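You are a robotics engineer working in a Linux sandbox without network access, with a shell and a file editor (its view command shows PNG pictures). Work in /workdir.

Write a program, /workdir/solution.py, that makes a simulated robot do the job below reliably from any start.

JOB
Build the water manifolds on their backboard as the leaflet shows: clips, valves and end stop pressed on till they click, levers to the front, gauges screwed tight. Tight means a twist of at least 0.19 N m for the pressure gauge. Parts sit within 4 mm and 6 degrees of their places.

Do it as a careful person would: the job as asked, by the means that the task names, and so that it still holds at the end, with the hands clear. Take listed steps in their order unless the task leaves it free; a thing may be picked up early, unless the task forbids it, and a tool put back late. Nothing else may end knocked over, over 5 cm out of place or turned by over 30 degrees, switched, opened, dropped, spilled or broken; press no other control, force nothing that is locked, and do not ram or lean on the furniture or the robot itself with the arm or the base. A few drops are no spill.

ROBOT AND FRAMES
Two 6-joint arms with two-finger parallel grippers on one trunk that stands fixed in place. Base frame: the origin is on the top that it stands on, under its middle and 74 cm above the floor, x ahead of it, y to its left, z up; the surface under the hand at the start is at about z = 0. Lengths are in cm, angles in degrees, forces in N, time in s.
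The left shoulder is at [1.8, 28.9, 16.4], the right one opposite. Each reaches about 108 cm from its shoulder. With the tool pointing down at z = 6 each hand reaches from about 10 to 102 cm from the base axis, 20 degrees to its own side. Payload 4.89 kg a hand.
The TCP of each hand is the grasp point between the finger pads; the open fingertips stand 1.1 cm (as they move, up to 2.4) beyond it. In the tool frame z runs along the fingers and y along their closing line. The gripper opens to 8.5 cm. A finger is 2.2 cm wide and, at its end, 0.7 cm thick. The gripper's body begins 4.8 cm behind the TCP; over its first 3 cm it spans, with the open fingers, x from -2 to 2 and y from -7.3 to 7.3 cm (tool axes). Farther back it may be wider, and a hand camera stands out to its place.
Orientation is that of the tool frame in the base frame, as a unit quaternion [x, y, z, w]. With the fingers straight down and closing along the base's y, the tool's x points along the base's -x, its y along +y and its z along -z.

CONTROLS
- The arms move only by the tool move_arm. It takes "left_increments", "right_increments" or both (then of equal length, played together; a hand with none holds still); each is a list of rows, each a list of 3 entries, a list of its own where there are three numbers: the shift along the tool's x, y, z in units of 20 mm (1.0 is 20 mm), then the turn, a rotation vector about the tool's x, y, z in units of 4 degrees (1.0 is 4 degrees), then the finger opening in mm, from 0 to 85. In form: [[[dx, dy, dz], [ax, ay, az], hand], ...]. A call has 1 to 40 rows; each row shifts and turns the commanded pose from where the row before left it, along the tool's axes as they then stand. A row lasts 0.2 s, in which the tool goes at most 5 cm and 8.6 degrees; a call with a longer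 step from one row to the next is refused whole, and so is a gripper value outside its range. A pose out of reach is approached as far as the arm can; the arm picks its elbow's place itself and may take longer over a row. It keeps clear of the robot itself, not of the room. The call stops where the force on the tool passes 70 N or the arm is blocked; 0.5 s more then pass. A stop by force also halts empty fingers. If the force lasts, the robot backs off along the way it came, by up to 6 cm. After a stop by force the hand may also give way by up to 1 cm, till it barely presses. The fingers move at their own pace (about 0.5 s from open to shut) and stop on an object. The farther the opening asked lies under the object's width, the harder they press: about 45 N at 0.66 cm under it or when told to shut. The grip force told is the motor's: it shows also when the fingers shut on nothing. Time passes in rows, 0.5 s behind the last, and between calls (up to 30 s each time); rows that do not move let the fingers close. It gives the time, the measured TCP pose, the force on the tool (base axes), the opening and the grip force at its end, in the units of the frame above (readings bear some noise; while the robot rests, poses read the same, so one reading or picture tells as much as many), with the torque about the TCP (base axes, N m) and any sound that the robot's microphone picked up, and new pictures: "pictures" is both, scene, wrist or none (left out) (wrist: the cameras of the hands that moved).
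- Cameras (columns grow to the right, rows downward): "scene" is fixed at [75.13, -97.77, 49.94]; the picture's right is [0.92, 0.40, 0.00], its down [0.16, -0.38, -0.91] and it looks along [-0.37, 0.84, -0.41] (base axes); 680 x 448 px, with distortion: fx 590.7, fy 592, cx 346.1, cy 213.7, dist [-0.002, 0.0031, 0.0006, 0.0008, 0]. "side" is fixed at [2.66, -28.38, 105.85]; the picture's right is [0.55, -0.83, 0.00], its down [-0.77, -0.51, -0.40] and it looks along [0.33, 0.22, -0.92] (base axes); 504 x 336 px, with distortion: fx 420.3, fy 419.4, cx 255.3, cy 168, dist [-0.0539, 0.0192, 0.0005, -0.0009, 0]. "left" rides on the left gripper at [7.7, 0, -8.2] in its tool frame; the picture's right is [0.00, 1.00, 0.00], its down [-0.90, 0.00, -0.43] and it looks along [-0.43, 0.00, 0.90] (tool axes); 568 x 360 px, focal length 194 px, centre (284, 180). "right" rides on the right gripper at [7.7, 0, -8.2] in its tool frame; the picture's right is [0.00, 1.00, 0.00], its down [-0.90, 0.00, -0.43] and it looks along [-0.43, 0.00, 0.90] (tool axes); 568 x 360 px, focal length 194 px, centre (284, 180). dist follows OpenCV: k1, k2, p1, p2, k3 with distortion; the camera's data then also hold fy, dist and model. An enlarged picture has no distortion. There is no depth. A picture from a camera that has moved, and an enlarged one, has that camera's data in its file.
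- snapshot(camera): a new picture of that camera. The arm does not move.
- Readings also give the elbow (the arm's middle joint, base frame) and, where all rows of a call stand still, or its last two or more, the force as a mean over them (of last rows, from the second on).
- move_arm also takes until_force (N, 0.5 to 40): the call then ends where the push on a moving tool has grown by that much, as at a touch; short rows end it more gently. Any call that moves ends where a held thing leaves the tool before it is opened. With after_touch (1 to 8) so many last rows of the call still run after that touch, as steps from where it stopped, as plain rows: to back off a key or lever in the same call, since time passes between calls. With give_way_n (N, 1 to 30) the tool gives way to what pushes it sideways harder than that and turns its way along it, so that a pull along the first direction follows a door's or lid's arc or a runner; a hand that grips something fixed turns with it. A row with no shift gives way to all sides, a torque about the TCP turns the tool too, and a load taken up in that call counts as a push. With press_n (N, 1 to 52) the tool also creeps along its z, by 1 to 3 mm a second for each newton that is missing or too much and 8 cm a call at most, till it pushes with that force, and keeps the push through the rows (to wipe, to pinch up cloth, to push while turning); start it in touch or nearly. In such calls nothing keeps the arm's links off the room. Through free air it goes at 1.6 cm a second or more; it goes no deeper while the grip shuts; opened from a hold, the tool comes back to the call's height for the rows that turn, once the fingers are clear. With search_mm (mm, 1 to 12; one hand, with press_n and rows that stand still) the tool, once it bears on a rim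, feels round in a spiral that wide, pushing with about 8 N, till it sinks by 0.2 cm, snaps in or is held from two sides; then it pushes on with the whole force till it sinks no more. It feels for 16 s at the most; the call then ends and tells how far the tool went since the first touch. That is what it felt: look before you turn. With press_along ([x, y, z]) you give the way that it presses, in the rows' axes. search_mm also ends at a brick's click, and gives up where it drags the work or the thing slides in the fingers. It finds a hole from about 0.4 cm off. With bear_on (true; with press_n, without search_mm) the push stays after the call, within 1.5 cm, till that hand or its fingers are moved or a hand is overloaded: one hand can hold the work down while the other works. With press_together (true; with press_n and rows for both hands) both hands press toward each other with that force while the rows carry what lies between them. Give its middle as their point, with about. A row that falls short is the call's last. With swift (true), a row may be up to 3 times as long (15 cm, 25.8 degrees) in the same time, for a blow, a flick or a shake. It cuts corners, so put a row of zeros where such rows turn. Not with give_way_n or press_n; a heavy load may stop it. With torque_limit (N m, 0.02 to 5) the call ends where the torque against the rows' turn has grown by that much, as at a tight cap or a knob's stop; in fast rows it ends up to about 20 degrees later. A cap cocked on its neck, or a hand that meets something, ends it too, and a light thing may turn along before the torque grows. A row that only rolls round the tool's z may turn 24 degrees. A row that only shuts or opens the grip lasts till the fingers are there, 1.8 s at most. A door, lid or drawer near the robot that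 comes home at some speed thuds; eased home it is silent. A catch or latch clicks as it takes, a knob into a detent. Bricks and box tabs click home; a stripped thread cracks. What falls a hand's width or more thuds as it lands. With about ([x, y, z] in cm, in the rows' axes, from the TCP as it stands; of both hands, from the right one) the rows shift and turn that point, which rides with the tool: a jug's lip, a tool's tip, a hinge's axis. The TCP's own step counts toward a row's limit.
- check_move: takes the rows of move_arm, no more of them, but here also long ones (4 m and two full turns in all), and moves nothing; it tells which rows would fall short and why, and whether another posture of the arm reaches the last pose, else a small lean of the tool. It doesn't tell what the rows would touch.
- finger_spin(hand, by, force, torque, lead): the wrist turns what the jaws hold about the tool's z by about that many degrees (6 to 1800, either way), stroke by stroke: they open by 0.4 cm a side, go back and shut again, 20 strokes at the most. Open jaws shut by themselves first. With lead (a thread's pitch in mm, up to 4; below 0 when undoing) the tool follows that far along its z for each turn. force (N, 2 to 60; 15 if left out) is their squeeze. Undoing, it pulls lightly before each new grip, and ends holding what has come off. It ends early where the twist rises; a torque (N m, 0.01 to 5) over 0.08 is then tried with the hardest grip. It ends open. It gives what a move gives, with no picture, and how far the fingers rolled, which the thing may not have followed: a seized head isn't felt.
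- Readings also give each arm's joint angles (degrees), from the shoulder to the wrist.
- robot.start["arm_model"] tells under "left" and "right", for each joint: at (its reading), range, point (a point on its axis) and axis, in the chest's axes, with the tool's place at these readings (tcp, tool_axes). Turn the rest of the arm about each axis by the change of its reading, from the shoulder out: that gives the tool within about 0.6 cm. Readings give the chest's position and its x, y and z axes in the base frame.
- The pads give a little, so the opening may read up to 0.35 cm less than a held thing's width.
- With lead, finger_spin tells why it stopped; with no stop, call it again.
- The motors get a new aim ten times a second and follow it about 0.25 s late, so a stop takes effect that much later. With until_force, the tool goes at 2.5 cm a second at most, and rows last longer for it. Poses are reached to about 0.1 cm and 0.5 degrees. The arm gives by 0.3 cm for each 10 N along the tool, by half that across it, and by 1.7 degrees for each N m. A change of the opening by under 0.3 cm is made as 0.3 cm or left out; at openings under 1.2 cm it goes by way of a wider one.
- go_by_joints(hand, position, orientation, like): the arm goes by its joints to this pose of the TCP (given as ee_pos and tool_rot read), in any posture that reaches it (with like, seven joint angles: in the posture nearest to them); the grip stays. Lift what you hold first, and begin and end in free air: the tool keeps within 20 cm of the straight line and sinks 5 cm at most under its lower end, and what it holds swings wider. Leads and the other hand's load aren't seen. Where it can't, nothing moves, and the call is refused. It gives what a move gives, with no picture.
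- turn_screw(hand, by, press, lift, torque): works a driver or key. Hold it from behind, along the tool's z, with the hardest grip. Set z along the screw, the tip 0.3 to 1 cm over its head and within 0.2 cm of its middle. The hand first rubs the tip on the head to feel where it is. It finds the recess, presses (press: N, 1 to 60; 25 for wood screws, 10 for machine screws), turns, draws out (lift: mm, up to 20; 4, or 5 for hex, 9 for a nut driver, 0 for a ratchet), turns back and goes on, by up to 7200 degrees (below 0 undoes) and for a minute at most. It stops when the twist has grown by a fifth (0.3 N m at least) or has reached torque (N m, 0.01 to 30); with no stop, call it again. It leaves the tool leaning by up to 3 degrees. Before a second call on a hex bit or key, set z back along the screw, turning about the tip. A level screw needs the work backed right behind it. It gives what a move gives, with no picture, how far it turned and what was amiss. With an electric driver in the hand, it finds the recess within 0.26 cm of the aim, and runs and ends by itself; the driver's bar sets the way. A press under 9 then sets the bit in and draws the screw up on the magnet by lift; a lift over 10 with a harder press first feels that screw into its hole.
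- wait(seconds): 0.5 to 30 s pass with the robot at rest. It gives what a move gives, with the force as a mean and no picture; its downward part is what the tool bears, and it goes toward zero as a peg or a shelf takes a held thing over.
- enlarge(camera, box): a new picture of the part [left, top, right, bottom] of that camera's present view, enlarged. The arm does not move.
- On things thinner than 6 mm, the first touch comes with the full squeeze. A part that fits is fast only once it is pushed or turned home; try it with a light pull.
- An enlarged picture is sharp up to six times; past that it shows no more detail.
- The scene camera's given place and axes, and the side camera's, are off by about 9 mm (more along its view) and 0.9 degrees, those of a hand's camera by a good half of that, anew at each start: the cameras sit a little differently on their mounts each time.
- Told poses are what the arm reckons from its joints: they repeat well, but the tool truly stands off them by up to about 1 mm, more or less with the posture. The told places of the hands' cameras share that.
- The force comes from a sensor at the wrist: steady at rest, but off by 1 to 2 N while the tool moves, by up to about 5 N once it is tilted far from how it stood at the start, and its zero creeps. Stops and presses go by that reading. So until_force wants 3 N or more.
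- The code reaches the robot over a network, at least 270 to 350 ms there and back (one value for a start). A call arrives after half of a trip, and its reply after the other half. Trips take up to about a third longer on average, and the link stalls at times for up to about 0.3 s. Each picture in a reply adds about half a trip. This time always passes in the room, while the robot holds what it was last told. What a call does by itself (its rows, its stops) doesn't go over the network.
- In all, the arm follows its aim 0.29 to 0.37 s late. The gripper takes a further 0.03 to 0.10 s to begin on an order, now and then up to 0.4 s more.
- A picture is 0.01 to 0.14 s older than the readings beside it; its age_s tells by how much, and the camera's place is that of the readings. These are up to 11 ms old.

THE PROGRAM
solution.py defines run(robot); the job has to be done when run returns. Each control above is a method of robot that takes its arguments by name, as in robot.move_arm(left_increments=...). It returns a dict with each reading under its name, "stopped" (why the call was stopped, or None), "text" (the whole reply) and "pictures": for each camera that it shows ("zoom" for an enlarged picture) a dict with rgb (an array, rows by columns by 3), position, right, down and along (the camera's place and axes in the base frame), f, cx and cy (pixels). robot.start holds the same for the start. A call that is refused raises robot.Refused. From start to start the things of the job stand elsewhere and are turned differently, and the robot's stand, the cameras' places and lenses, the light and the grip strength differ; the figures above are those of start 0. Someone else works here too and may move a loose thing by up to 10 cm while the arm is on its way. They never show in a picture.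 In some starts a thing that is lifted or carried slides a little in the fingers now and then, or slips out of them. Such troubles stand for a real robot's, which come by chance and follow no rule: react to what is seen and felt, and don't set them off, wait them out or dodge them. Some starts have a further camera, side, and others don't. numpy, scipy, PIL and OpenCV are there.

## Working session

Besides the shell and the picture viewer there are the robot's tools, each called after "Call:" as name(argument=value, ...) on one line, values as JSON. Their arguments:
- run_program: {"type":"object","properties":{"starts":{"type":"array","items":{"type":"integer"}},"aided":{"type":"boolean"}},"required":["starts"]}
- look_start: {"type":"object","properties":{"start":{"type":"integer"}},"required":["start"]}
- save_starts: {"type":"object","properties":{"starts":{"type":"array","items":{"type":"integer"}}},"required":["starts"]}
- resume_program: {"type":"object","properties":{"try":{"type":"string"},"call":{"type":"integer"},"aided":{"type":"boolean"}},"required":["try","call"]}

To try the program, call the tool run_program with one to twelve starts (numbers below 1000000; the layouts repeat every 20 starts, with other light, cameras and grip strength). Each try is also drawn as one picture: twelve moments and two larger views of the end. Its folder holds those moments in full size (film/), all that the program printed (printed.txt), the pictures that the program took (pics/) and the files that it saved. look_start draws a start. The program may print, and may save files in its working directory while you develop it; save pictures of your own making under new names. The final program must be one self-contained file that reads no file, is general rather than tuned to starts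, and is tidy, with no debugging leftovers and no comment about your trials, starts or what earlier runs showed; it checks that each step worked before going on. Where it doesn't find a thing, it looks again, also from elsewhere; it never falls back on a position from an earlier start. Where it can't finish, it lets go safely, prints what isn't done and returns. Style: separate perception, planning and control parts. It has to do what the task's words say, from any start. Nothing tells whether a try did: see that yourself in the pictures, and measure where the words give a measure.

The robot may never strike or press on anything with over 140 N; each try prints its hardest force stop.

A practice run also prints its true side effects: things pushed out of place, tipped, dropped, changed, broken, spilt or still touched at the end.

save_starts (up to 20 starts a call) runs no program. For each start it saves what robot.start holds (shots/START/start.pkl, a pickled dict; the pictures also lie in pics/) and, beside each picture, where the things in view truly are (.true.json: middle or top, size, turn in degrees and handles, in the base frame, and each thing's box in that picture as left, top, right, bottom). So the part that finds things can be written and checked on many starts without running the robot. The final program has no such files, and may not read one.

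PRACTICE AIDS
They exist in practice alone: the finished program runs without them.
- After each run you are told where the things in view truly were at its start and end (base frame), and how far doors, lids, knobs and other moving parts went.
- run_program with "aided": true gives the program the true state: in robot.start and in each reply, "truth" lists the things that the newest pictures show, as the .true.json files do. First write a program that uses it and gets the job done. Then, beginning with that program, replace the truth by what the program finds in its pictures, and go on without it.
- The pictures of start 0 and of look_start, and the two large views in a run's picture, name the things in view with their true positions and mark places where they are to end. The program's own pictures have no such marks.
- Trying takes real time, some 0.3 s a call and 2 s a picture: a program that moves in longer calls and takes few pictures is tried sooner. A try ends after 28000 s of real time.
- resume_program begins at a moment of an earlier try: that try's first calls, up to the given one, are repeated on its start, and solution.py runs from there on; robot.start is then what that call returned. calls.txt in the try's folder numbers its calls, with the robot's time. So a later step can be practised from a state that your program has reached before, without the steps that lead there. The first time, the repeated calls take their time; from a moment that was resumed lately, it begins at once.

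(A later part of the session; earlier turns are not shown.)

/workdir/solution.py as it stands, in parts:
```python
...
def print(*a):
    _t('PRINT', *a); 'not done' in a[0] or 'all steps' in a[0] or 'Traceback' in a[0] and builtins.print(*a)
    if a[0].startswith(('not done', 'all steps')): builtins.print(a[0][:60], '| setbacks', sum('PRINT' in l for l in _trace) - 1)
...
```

```bash
cd /workdir && cat dev/build.sh && dev/build.sh final && wc -l solution.py && python3 -c "import ast;ast.parse(open('solution.py').read());print('ok')" && grep -n -i "dev only\|pickle\|open(\|truth\|np.save\|imwrite" solution.py; diff -r dev/src bak/src_040 && echo same
```

```text
#!/bin/bash
# dev/sol.py = all sources (offline tests); solution.py = sources (+ dev wrapper with "dev" [DROP tuple: (p, modes, name parts)])
cd /workdir; cat dev/src/*.py > dev/sol.py
if [ "$1" = dev ]; then (cat dev/sol.py; echo "DROP = ${2:-None}"; cat dev/wrap.py) > solution.py; elif [ "$1" = final ]; then cp dev/sol.py solution.py; fi
2303 solution.py
ok
2249:                self.reopen(step)
2251:    def reopen(self, step):
2267:        self.reopen(step)
same
```

```bash
cd /workdir && cat dev/src/00_head.py dev/src/10_models.py dev/src/50_job.py
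```

```text
"""Builds the water manifold set on its backboard, in the order that the leaflet gives.

Parts of this file:
  geometry    poses and convex solids
  models      the shapes of the kit, the gripper and the fixed surroundings
  perception  finding things in the hand cameras' pictures and measuring their poses
  planning    arm kinematics, clearances, and the choice of grasps, views and paths
  control     the robot's calls, wrapped as moves, grips and presses
  job         the steps of the leaflet, each checked before the next

Lengths are in cm, angles in degrees, forces in N.  A pose is a 4 x 4 matrix in the base frame.
"""
import itertools
from dataclasses import dataclass, field
from functools import cached_property, lru_cache

import cv2
import numpy as np
from scipy.spatial import ConvexHull, cKDTree
from scipy.spatial.distance import cdist
from scipy.spatial.transform import Rotation


# ======================================================================================
# Geometry
# ======================================================================================

X, Y, Z = np.eye(3)


def pose(position=(0, 0, 0), rotation=None):
    result = np.eye(4)
    result[:3, 3] = position
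    if rotation is not None:
        result[:3, :3] = rotation
    return result


def shift(x=0.0, y=0.0, z=0.0):
    return pose((x, y, z))


def spin(vector):
    """The rotation matrix of a rotation vector in degrees."""
    return cv2.Rodrigues(np.radians(np.asarray(vector, float)))[0]


def turn(axis, angle):
    return pose(rotation=spin(axis * angle))


def rotation_vector(rotation):
    return Rotation.from_matrix(rotation).as_rotvec(degrees=True)


def inverse(frame):
    return pose(-frame[:3, :3].T @ frame[:3, 3], frame[:3, :3].T)


def apply(frame, points):
    return np.asarray(points, float) @ frame[:3, :3].T + frame[:3, 3]


def unit(vectors):
    return vectors / np.maximum(np.linalg.norm(vectors, axis=-1, keepdims=True), 1e-9)


def heading(vector):
    return np.degrees(np.arctan2(vector[1], vector[0]))


def wrap(angle):
    return (angle + 180.0) % 360.0 - 180.0


def angle_between(a, b):
    return np.degrees(np.arccos(np.clip(unit(a) @ unit(b), -1.0, 1.0)))


def distance(a, b):
    """The distance between the origins of two poses."""
    return np.linalg.norm(a[:3, 3] - b[:3, 3])


def downward(position, yaw, pitch=0.0):
    """A tool pose with the fingers down and the camera's side toward the heading yaw."""
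    return pose(position) @ turn(Z, yaw) @ turn(X, 180.0) @ turn(Y, pitch)


class Solid:
    """A convex piece of one material."""

    def __init__(self, material, points):
        points = np.asarray(points, float)
        hull = ConvexHull(points)
        self.material = material
        self.corners, self.triangles = points[hull.vertices], points[hull.simplices]
        self.planes, face = np.unique(hull.equations.round(5) + 0.0, axis=0, return_inverse=True)
        edges = np.array([(*np.delete(hull.simplices[i], k), face[i], face[j])
                          for i, neighbours in enumerate(hull.neighbors)
                          for k, j in enumerate(neighbours) if i < j and face[i] != face[j]])
        self.edge_ends, self.edge_faces = points[edges[:, :2]], edges[:, 2:]
        self.low, self.high = self.corners.min(0), self.corners.max(0)
        self.centre = (self.low + self.high) / 2
        self.radius = np.linalg.norm(self.corners - self.centre, axis=1).max()

    def hit(self, eye, rays):
        """How far each unit ray goes from the eye till it enters the solid."""
        depth = np.full(len(rays), np.inf)
        offset = self.centre - eye
        near = np.flatnonzero(offset @ offset - (rays @ offset) ** 2 < self.radius ** 2)
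        if len(near):
            slope = rays[near] @ self.planes[:, :3].T + 1e-12
            reach = -(self.planes[:, :3] @ eye + self.planes[:, 3]) / slope
            enter = np.where(slope < 0, reach, -np.inf).max(1)
            leave = np.where(slope > 0, reach, np.inf).min(1)
            depth[near] = np.where((enter < leave) & (enter > 0), enter, np.inf)
        return depth

    def outline(self, eye, spacing):
        """Points on the silhouette as seen from the eye, with their outward normals."""
        facing = self.planes[:, :3] @ eye + self.planes[:, 3] > 0
        ends = self.edge_ends[facing[self.edge_faces[:, 0]] != facing[self.edge_faces[:, 1]]]
        start, along = ends[:, 0], ends[:, 1] - ends[:, 0]
        normals = unit(np.cross(along, start - eye))
        normals *= np.sign(np.sum(normals * (start - self.centre), axis=1))[:, None]
        lengths = np.linalg.norm(np.cross(along, unit(start - eye)), axis=1)
        total = np.cumsum(lengths)
        marks = np.arange(spacing / 2, total[-1] if len(total) else 0, spacing)
        edge = np.searchsorted(total, marks)
        share = (total[edge] - marks) / lengths[edge]
        return start[edge] + share[:, None] * along[edge], normals[edge]


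def box(material, xs, ys, zs, bevel=0.0):
    corners = np.array(list(itertools.product(xs, ys, zs)), float)
    if bevel:
        inward = bevel * np.sign(corners.mean(0) - corners)
        steps = np.vstack([1 - np.eye(3), 0.3 + 0.7 * np.eye(3)])
        corners = np.vstack([corners + inward * step for step in steps])
    return Solid(material, corners)


def lathe(material, profile, frame=np.eye(4), sides=20):
    """A body of revolution about the frame's z, from (radius, height) pairs."""
    angles = (np.arange(sides) + 0.5) * 2 * np.pi / sides
    rings = [(r * np.cos(a), r * np.sin(a), z) for r, z in profile for a in angles]
    return Solid(material, apply(frame, rings))


@lru_cache(maxsize=None)
def corners(shape):
    return np.vstack([solid.corners for solid in shape])


@lru_cache(maxsize=None)
def bounds(shape):
    """The middle and the radius of a ball round a shape, which is a tuple of solids."""
    points = corners(shape)
    centre = (points.min(0) + points.max(0)) / 2
    return centre, np.linalg.norm(points - centre, axis=1).max()


def cast(bodies, eye, rays):
    """The first solid of the (shape, pose) bodies that each ray meets: depth and material."""
    depth = np.full(len(rays), np.inf)
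    material = np.full(len(rays), "", dtype="U8")
    for shape, frame in bodies:
        centre, radius = bounds(shape)
        offset = apply(frame, centre) - eye
        if not np.any(offset @ offset - (rays @ offset) ** 2 < radius ** 2):
            continue
        local_eye, local_rays = apply(inverse(frame), eye), rays @ frame[:3, :3]
        for solid in shape:
            reach = solid.hit(local_eye, local_rays)
            nearer = reach < depth
            depth[nearer], material[nearer] = reach[nearer], solid.material
    return depth, material


@lru_cache(maxsize=None)
def skin(shape):
    """Points spread over the surface of a shape, more closely on small pieces."""
    points = [corners(shape)]
    for solid in shape:
        spacing = np.clip(np.median(solid.high - solid.low) / 14, 0.4, 1.5)
        for a, b, c in solid.triangles:
            count = int(np.ceil(max(map(np.linalg.norm, (a - b, b - c, c - a))) / spacing))
            s, t = np.triu_indices(count + 1)
            spread = a + np.outer(s, b - a) / count + np.outer(count - t, c - a) / count
            points.append(spread[np.unique((spread / spacing).round(), axis=0, return_index=True)[1]])
    points = np.vstack(points)
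    return points[np.unique((points / 0.3).round(), axis=0, return_index=True)[1]]


@lru_cache(maxsize=None)
def core(shape, depth=0.35):
    """Points that lie about this deep under the surface of a shape."""
    halves = [(solid, (solid.high - solid.low) / 2) for solid in shape]
    return np.vstack([solid.centre + (skin((solid,)) - solid.centre) * (1 - depth / half)
                      for solid, half in halves if half.min() > depth])


# ======================================================================================
# Models
# ======================================================================================

SLAB = 1.8                                   # thickness of the backboard and of the valve block
SADDLE_Y = {"red": 4.25, "blue": -4.25}      # the board's +y is its back, the inlets point to -x
SADDLE_X, SADDLE_Z, CLIP_Z = 13.5, 2.9, 6.0
STUB_X, PORT_X = (-9.0, -4.0, 1.0), 8.3
STUB_SEAT, PORT_SEAT = 3.6, 3.6              # above the manifold's underside
PEGS = tuple(itertools.product((-3.0, 3.0), (-6.0, 0.0, 6.0)))
OPEN_X = 5.0                                 # where a hand has most room between the two manifolds
WALL_Y = 36.0                                # the back of the bench, behind the board's middle
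ANY_YAW = tuple(range(0, 360, 15))


@dataclass(frozen=True)
class Grip:
    """How a part is held from above to be mounted."""
    tips: tuple          # where the middle between the fingertips lies in the part's frame
    yaws: tuple          # the headings that the camera's side of the hand may take in that frame
    width: float


@dataclass(frozen=True, eq=False)
class Kind:
    """A sort of thing: its shape, how it shows in a picture, how it rests and how it is held."""
    name: str
    shape: tuple
    anchor: tuple                # a point in a piece that is seen from above, and its colours
    grain: float                 # the step of the search for it
    rests: tuple = (np.eye(4),)  # its poses at rest on a level top, upright first
    tumbles: tuple = ()          # the ways in which it may be turned when it has fallen on other things
    round: bool = False
    tube: bool = False           # whether it is a manifold
    lookalikes: tuple = ()       # turns in its own frame that leave its silhouette much the same
    grips: tuple = ()            # the best first
    handles: tuple = ()          # points about which it can be pinched however it lies; the last is for tight places
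    girth: float = 0.0           # how far it may stand out from a handle to either finger


@dataclass(eq=False)
class Thing:
    kind: Kind
    pose: np.ndarray
    score: float = 1.0

    @property
    def body(self):
        return self.kind.shape, self.pose

    @property
    def centre(self):
        return apply(self.pose, bounds(self.kind.shape)[0])

    @property
    def radius(self):
        return bounds(self.kind.shape)[1]

    @property
    def lean(self):
        return angle_between(self.pose[:3, 2], Z)


def depth_in(thing, points):
    """How deep each point lies in a thing; below zero it is outside."""
    local = apply(inverse(thing.pose), points)
    return np.max([-(local @ solid.planes[:, :3].T + solid.planes[:, 3]).max(1) for solid in thing.kind.shape], axis=0)


def resting(shape, *turns):
    """The poses in which the shape, turned in these ways, just touches the plane z = 0."""
    return tuple(shift(z=-apply(way, corners(shape))[:, 2].min()) @ way for way in (np.eye(4), *turns))


def tumbling(tilt_axis, tilts, roll_axis=Z, rolls=(0,)):
    return tuple(turn(tilt_axis, tilt) @ turn(roll_axis, roll) for tilt in tilts for roll in rolls)


def board_kind():
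    shape = [box("wood", (-19, 19), (-8.5, 8.5), (0, SLAB)),
             box("blue", (-3.5, 3.5), (-8.2, -6.4), (SLAB, SLAB + 0.02)),
             box("red", (-3.5, 3.5), (6.4, 8.2), (SLAB, SLAB + 0.02))]
    for x in (-SADDLE_X, SADDLE_X):
        xs = (x - 1, x + 1)
        shape += [box("black", xs, (-7.4, 7.4), (SLAB, 3.2)), box("black", xs, (-2.75, 2.75), (3.2, 4.43))]
        for side in (-1, 1):
            section = ((5.7, 3.2), (5.7, 5.5), (6.0, 5.95), (7.4, 5.95), (7.4, 3.2))
            shape += [Solid("black", [(end, side * y, z) for end in xs for y, z in section]),
                      lathe("black", ((0.43, 5.95), (0.43, 7.0), (0.3, 7.2)), shift(x, side * 6.55), 10)]
    return Kind("backboard", tuple(shape), ((0, -7.3, SLAB), ("blue",)), 0.6)


def manifold_kind(name, colour):
    inlet = shift(z=1.7) @ turn(Y, -90)
    shape = [box("white", (-14.6, 14.6), (-1.4, 1.4), (0.3, 3.1), 0.1),
             box(colour, (-16.3, -14.6), (-1.7, 1.7), (0, 3.4), 0.3),
             box(colour, (14.6, 16.3), (-1.7, 1.7), (0, 3.4), 0.3),
             box(colour, (-11, 11), (-1.42, -1.4), (1.2, 2.2)),
             box(colour, (2.9, 6.3), (-0.8, 0.8), (3.1, 3.12)),
             lathe("brass", ((1.35, 16.3), (1.35, 17.2)), inlet, 6),
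             lathe("brass", ((1.05, 17.2), (1.05, 18.6)), inlet, 12),
             lathe("brass", ((1.17, 3.1), (1.17, 3.5)), shift(PORT_X), 6),
             lathe("brass", ((0.57, 3.5), (0.57, 4.85)), shift(PORT_X), 12)]
    for x in STUB_X:
        shape += [lathe("brass", ((1.17, 3.1), (1.17, 3.55)), shift(x), 6),
                  lathe("copper", ((0.8, 3.55), (0.8, 5.3), (0.68, 5.5)), shift(x), 14)]
    shape = tuple(shape)
    return Kind(name, shape, ((15.45, 0, 1.7), (colour,)), 0.5, resting(shape, turn(X, 90), turn(X, -90)),
                tumbling(Y, (0, -8, 8), X, range(0, 360, 30)), tube=True, lookalikes=(turn(Z, 180),),
                grips=tuple(Grip((-1.5, 0, z), (0, 180), 2.8) for z in (1.0, 2.1)),
                handles=((-1.5, 0, 1.7), (1.0, 0, 4.8), (-4.0, 0, 4.8), (-6.5, 0, 1.7), (3.8, 0, 1.7)), girth=1.9)


def clip_kind():
    shape = (box("white", (-1, 1), (-7.4, 7.4), (0, 0.8)),
             box("white", (-0.69, 0.69), (-2.45, 2.45), (0.8, 2.2), 0.1),
             *(lathe("black", ((0.46, -0.01), (0.46, 0.81)), shift(y=y), 12) for y in (-6.55, 6.55)))
    return Kind("clip", shape, ((0, 0, 0.8), ("white",)), 0.4, resting(shape, turn(Y, 90), turn(Y, 180)),
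                tumbling(X, (0, -12, 12, -26, 26), Y, range(0, 360, 45)), lookalikes=(shift(z=0.8) @ turn(Y, 180),),
                grips=(Grip((0, 0, 0.92), (90, -90), 1.35), Grip((0, 0, 0.92), (0, 180), 4.9)),
                handles=((0, 0, 1.8), *((0, y, 0.4) for y in (4, -4, 6.4, -6.4, 0))), girth=2.6)


def valve_kind(colour):
    shape = (lathe("brass", ((1.24, 0), (1.24, 5.7), (1.05, 6.0))),
             lathe(colour, ((0.79, 6.0), (0.79, 8.3), (0.72, 8.4))),
             lathe("black", ((0.58, 8.4), (0.58, 8.41)), sides=14),
             lathe("brass", ((0.5, 1.1), (0.5, 1.77)), shift(z=3.1) @ turn(X, 90), 8),
             box(colour, (-0.62, 0.62), (-2.12, -1.77), (2.5, 7.05), 0.06))
    lying = [turn(X, 90) @ turn(Z, roll) for roll in (72, -72)]
    return Kind(colour + " valve", shape, ((0, 0, 7.4), (colour,)), 0.3, resting(shape, *lying),
                (np.eye(4), *tumbling(X, (25, 50, 70, 90, 110, 130), Z, range(0, 360, 45))),
                grips=(Grip((0, 0, 6.1), (-90,), 1.55), Grip((0, 0, 6.1), (90,), 1.55)),
                handles=tuple((0, 0, z) for z in (4.0, 3.4, 4.6, 5.2, 1.1, 8.3)), girth=2.4)


def stop_kind():
    shape = (lathe("brass", ((1.15, 0.25), (1.24, 0.35), (1.24, 2.85), (1.12, 3.0))),
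             lathe("groove", ((1.245, 1.98), (1.245, 2.18))),
             lathe("collar", ((1.1, 0), (1.1, 0.25))),
             lathe("bore", ((0.8, -0.01), (0.8, 0)), sides=14))
    return Kind("end stop", shape, ((0, 0, 1.5), ("brass",)), 0.35, resting(shape, turn(X, 90), turn(X, 180)),
< truncated lines 346-656 >
... missed = (inverse(arm.tool) @ grasp.tool)[:3, 3] * (1, 0, 1)
        arm.set_opening(SHUT)
        if abs(arm.opening - grasp.width + 0.05) > 0.4:
            self.pilot.misses.append(grasp.tool)
            bench.refuted.append(Thing(thing.kind, thing.pose))
            arm.set_opening(grasp.opening)
            arm.withdraw(HOVER)
            raise Setback(f"the fingers didn't shut on the {thing.kind.name}")
        bench.loose.remove(thing)
        arm.load = Thing(thing.kind, shift(*missed) @ load.pose)
        first_sight = sight_in_hand(arm.view_of_load(), arm.held)
        return Thing(thing.kind, inverse(arm.tool) @ first_sight.pose, first_sight.score)

    def carry(self, arm, goal, first_sight):
        """Brings the held thing over its goal and gives the tool pose that sets it there, however far it has slid."""
        load, tool = arm.load, goal @ inverse(arm.load.pose)
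        if not self.pilot.travel(arm, raised(tool, HOVER / 2)):
            raise Setback(f"there is no way for the {load.kind.name}")
        slip = slip_in_hand(arm.view_of_load(), Thing(load.kind, arm.tool @ first_sight.pose, first_sight.score),
                            arm.tool @ shift(z=tip_reach(arm.opening) - 0.8))
        load.pose = inverse(arm.tool) @ slip @ arm.held.pose
        if np.linalg.norm(rotation_vector(slip[:3, :3])) > 1:
            raise Setback(f"the {load.kind.name} has swung in the fingers")
        return goal @ inverse(load.pose)

    def let_go(self, arm):
        """Opens the fingers a little and draws the hand straight back."""
        arm.load = None
        arm.ease_off()
        if arm.asked == SHUT and arm.opening > 0.4:
            arm.set_opening(arm.opening + 1.0)
        arm.withdraw(HOVER)

    def put_down(self, arm, tool):
        arm.move([raised(tool, 1.5)], 1.5)
        arm.feel(raised(tool, -0.4), 4, 0.15)
        self.bench.loose.append(arm.held)
        self.let_go(arm)

    def clear(self, thing, arm, views):
        """Stands a thing up on a bare spot, or moves it there; tells whether there was a way."""
        def plans(arms, room):
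            return clearing_plans(arms, thing, room)

        plan = self.pilot.feasible(plans, thing) or self.pilot.feasible(plans, thing, arm)
        if plan is not None:
            grasp, goal = plan
            first_sight = self.pick(thing, grasp, views)
            self.put_down(grasp.limb, self.carry(grasp.limb, goal, first_sight))
        return plan is not None

    def drag(self, thing):
        """Draws a thing that the fingers can't get round to more open ground; tells whether there was a way."""
        for arm, tool, way in dragging_plans(self.pilot.arms, thing, Room(self.bench, thing)):
            if self.pilot.travel(arm, backed(tool, HOVER)):
                arm.set_opening(SHUT)
                if arm.feel(raised(tool, 1.0), 5, 0.4):
                    arm.withdraw(HOVER / 2)
                    raise Setback(f"the fingers met something on the way to the {thing.kind.name}")
                arm.feel(raised(tool, -0.8), 4, 0.12)
                arm.wipe(way, 8)
                thing.pose = shift(*(way / 2)) @ thing.pose
                arm.withdraw(HOVER)
                return True
        return False

    def clear_one_of(self, things, insist=False):
        for thing in things:
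            if thing in self.bench.loose:
                thing, views, arm = self.inspect(thing, None)
                if self.clear(thing, arm, views) or (insist and self.drag(thing)):
                    return True
        return False

    # ---- making fast

    def lay(self, arm, tool):
        arm.feel(raised(tool, -0.5), 8, 0.25)
        if arm.above(tool) > 0.35:
            arm.press(12, search_mm=4)
        return True

    def press(self, arm, tool):
        """Pushes a part on, harder and harder, till it clicks; where it bears on a rim, the way in is felt for."""
        clicks, kind = self.link.clicks, arm.load.kind
        arm.feel(raised(tool, -0.2), 6, 0.15)
        if arm.above(tool) > (1.8 if kind is CLIP else 2.9):
            raise Setback("something is in the way")
        entered = 1.75 if kind in VALVE.values() else 0.6
        for force in (22, 32, 41, 51):
            if arm.above(tool) > entered:
                arm.press(20, search_mm=4)
            if arm.above(tool) < (0.45 if self.link.clicks > clicks else -0.8):
                break
            arm.press(force)
            entered = min(entered, 1.1)
        return self.link.clicks > clicks

    def screw(self, arm, tool):
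        """Starts the thread with the part held fast; the fingers open for a new stroke only once it resists a pull."""
        for again in (False, True, True):
            arm.roll(min(0.0, 45 - arm.reading("joint angles")[6]))
            arm.feel(pose(tool[:3, 3], arm.tool[:3, :3]), 4, 0.15)
            if arm.above(tool) > 1.7:
                raise Setback("something is in the way")
            if again or arm.above(tool) > 0.9:
                arm.press(10, search_mm=3)
            arm.roll(120, press_n=5)
            if arm.feel(raised(arm.tool, 1.2), 10, 0.12):
                return arm.screw(TIGHT, THREAD_LEAD)
        raise Setback("the thread doesn't take")

    def reach_over(self, thing, tools, opening):
        """Brings a hand over the easiest of these poses round a mounted thing; gives the arm and the pose."""
        room = Room(self.bench, thing)
        options = [(arm.effort(tool, room) + 0.01 * distance(arm.tool, tool), arm, tool)
                   for arm in self.pilot.arms for tool in tools
                   if room.gap(raised(tool, -1.0), arm.boxes(opening)) > SNUG]
        for effort, arm, tool in sorted(options, key=lambda option: option[0]):
            if np.isfinite(effort) and self.pilot.travel(arm, raised(tool, HOVER / 2)):
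                arm.set_opening(opening)
                return arm, tool
        raise Setback(f"no hand gets over the {thing.kind.name}")

    def push_home(self, thing):
        """Presses on a part's top with the shut fingertips, as hard as a push fit can need."""
        top = apply(thing.pose, (0, 0, corners(thing.kind.shape)[:, 2].max() + tip_reach(SHUT)))
        yaws = heading(self.bench.board.pose[:, 0]) + np.arange(0, 360, 90)
        arm, tool = self.reach_over(thing, [downward(top, yaw) for yaw in yaws], SHUT)
        arm.feel(raised(tool, -1.0), 6, 0.2)
        for force in (30, 51):
            arm.press(force)
        self.let_go(arm)
        return True

    def tighten(self, thing):
        tools, (width, *_), _ = zip(*grips_from_above(thing))
        arm, tool = self.reach_over(thing, tools, width + 1.2)
        tight = not arm.feel(tool, 7, 0.4) and arm.screw(TIGHT, THREAD_LEAD)
        self.let_go(arm)
        return tight

    # ---- the steps

    def seat(self, step):
        return (self.bench.board.pose if step.on is None else step.on.thing.pose) @ step.place

    def sight_at_seat(self, step):
        """The part of a step as it now sits on or near its seat; None if it isn't there."""
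        seat = self.seat(step)
        ideal = Thing(step.kind, seat)
        nearest = min(self.pilot.arms, key=lambda arm: distance(arm.tool, seat))
        views, _ = self.pilot.look(ideal.centre, 20 + 1.5 * ideal.radius, nearest, self.front)
        self.bench.loose = [thing for thing in self.bench.loose
                            if thing.kind is not step.kind or not overlap(thing, ideal)]
        others = self.bench.things(step.thing)
        sights = [fit(views, Thing(step.kind, raised(seat, z)), others, UPRIGHT, (0.5, 0.3, 0.2, 0.12))
                  for z in (0.0, 0.9, 1.8)]
        best = measure(views, max(sights, key=lambda thing: thing.score), others)
        return best if best.score > DOUBTFUL else None

    def deliver(self, step):
        """Fetches a step's part and fits it; or, where something stands in the way of that, removes the hindrance."""
        bench, seat = self.bench, self.seat(step)
        if bench.lacking(step.kind) > 0:
            self.search(step.kind)
        thing = min((thing for thing in bench.loose if thing.kind is step.kind), default=None,
                    key=lambda thing: np.linalg.norm(thing.centre - seat[:3, 3]) + 100 * (thing.lean > 25))
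        if thing is None:
            step.attempts += 4
            raise Setback(f"no {step.kind.name} was found")
        if sits_home(thing, seat):
            step.delivered, step.fastened = True, step.means == "lay"
            return
        squatters = [other for other in bench.loose if other is not thing
                     and any(overlap(Thing(step.kind, raised(seat, z)), other) for z in (0, 2, 4))]
        if self.clear_one_of(squatters, insist=True):
            return
        rough = self.pilot.feasible(lambda arms, room: mounting_plans(arms, thing, seat, room), thing)
        thing, views, arm = self.inspect(thing, rough[0].limb if rough else None)
        plan = self.pilot.feasible(lambda arms, room: mounting_plans(arms, thing, seat, room), thing, arm)
        if plan is None:
            if not (self.clear(thing, arm, views) or self.clear_one_of(neighbours(bench, thing, seat))
                    or self.drag(thing)):
                raise Setback(f"the {thing.kind.name} can't be taken as it lies")
            return
        grasp, goal = plan
        first_sight = self.pick(thing, grasp, views)
        tool = self.carry(grasp.limb, goal, first_sight)
        self.trouble.append(seat[:3, 3])
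        step.delivered, step.fastened = True, False
        step.fastened = getattr(self, step.means)(grasp.limb, tool)
        self.let_go(grasp.limb)

    def confirm(self, step):
        """Checks by eye that a part sits home, and makes it fast if it only stands in its place."""
        seat = self.seat(step)
        for last in (False, False, True):
            thing = self.sight_at_seat(step)
            if thing is None:
                step.delivered = False
                raise Setback("it isn't on its seat")
            if sits_home(thing, seat) and step.fastened:
                if step.means == "lay":
                    seat = seat @ shift(x=np.clip((inverse(seat) @ thing.pose)[0, 3], -0.25, 0.25))
                step.thing = Thing(step.kind, seat)
                self.bench.mounted.append(step.thing)
                return
            self.bench.loose.append(thing)
            aside, height, *angles = deviation(thing, seat)
            if last or step.means == "lay" or not lined_up(thing, seat):
                step.delivered = False
                raise Setback(f"it sits {aside:.1f} cm aside, {height:.1f} cm high and {max(angles):.0f} degrees off")
            thing.pose = raised(seat, height)
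            step.fastened = self.push_home(thing) if step.means == "press" else self.tighten(thing)

    def set_aside(self, arm):
        """Puts what a hand holds down on a bare spot."""
        held, room = arm.held, Room(self.bench)
        grasp = Grasp(arm, arm.tool, arm.opening, arm.opening + 1.0, 0.0)
        rotation = turnings(held, arm.tool, arm.boxes(grasp.opening))[1]
        rotation = held.pose[:3, :3] if rotation is None else rotation
        for goal in setting_down(grasp, arm.load, rotation, free_spots(arm, held, room), room):
            tool = goal @ inverse(arm.load.pose)
            if self.pilot.travel(arm, raised(tool, HOVER / 2)):
                return self.put_down(arm, tool)
        self.put_down(arm, raised(arm.tool, -apply(held.pose, corners(held.kind.shape))[:, 2].min()))

    def recover(self):
        """Leaves both hands empty and clear of everything."""
        for arm in self.pilot.arms:
            if arm.load is not None:
                held, lost = arm.held, arm.opening < 0.4
                for step in self.steps:
                    if step.delivered and step.thing is None and step.kind is held.kind:
                        step.delivered = lost
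                if lost:
                    self.trouble.append(held.centre * (1, 1, 0) + 3 * Z)
                    arm.load = None
                else:
                    arm.move([raised(arm.tool, HOVER / 2)], 1.0)
                    self.set_aside(arm)
            arm.rise_to(20)

    def review(self):
        """Looks over the board, and opens the steps again whose parts no longer sit home."""
        views, _ = self.pilot.look(self.on_board(0, 0, 9), 42, yaw=self.front)
        clipped = not all(thing.kind.tube for thing in self.bench.mounted)
        for step in self.steps:
            if step.thing is None or (step.means == "lay" and clipped):
                continue
            sight = fit(views, step.thing, self.bench.things(step.thing), UPRIGHT, (0.4, 0.25, 0.15))
            if sight.score < SURE or not sits_home(sight, step.thing.pose):
                sight = self.sight_at_seat(step)
            if sight is None or not sits_home(sight, step.thing.pose):
                self.reopen(step)

    def reopen(self, step):
        if step.thing is not None:
            self.bench.mounted.remove(step.thing)
            step.thing = None

    def heed_pops(self):
        """Once a push fit has been heard to come apart, all of them are to be pressed again."""
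        for step in self.steps:
            step.fastened &= not (self.link.popped and step.means == "press")
        self.link.popped = False

    def open_steps(self):
        return [step for step in self.steps if step.thing is None or not step.fastened]

    def attempt(self, step):
        """One go at a step. The board is looked over at the end, and wherever things have gone wrong on it."""
        self.reopen(step)
        if not step.delivered:
            self.deliver(step)
        if step.delivered:
            self.confirm(step)
            if step.attempts > 2 or not self.open_steps():
                self.review()

    def build(self):
        """Works at the first open step, till all are done or one has been tried too often."""
        self.get_ready()
        upset = False
        while self.open_steps() and self.open_steps()[0].attempts < ATTEMPTS:
            step = self.open_steps()[0]
            try:
                step.attempts += 1
                if upset:
                    self.recover()
                    if step.attempts % 4 == 0:
                        self.review()
                upset = False
                self.attempt(self.open_steps()[0])
            except Setback as setback:
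                print(f"{step.name}: {setback}")
                self.setbacks, upset = self.setbacks + 1, True
            self.heed_pops()
        self.persist(self.recover)


def run(robot):
    builder = Builder(robot)
    try:
        builder.build()
    except Setback as reason:
        print(f"stopped: {reason}")
    undone = [step.name for step in builder.open_steps()]
    print("not done: " + ", ".join(undone) if undone else "all steps done and checked")
```

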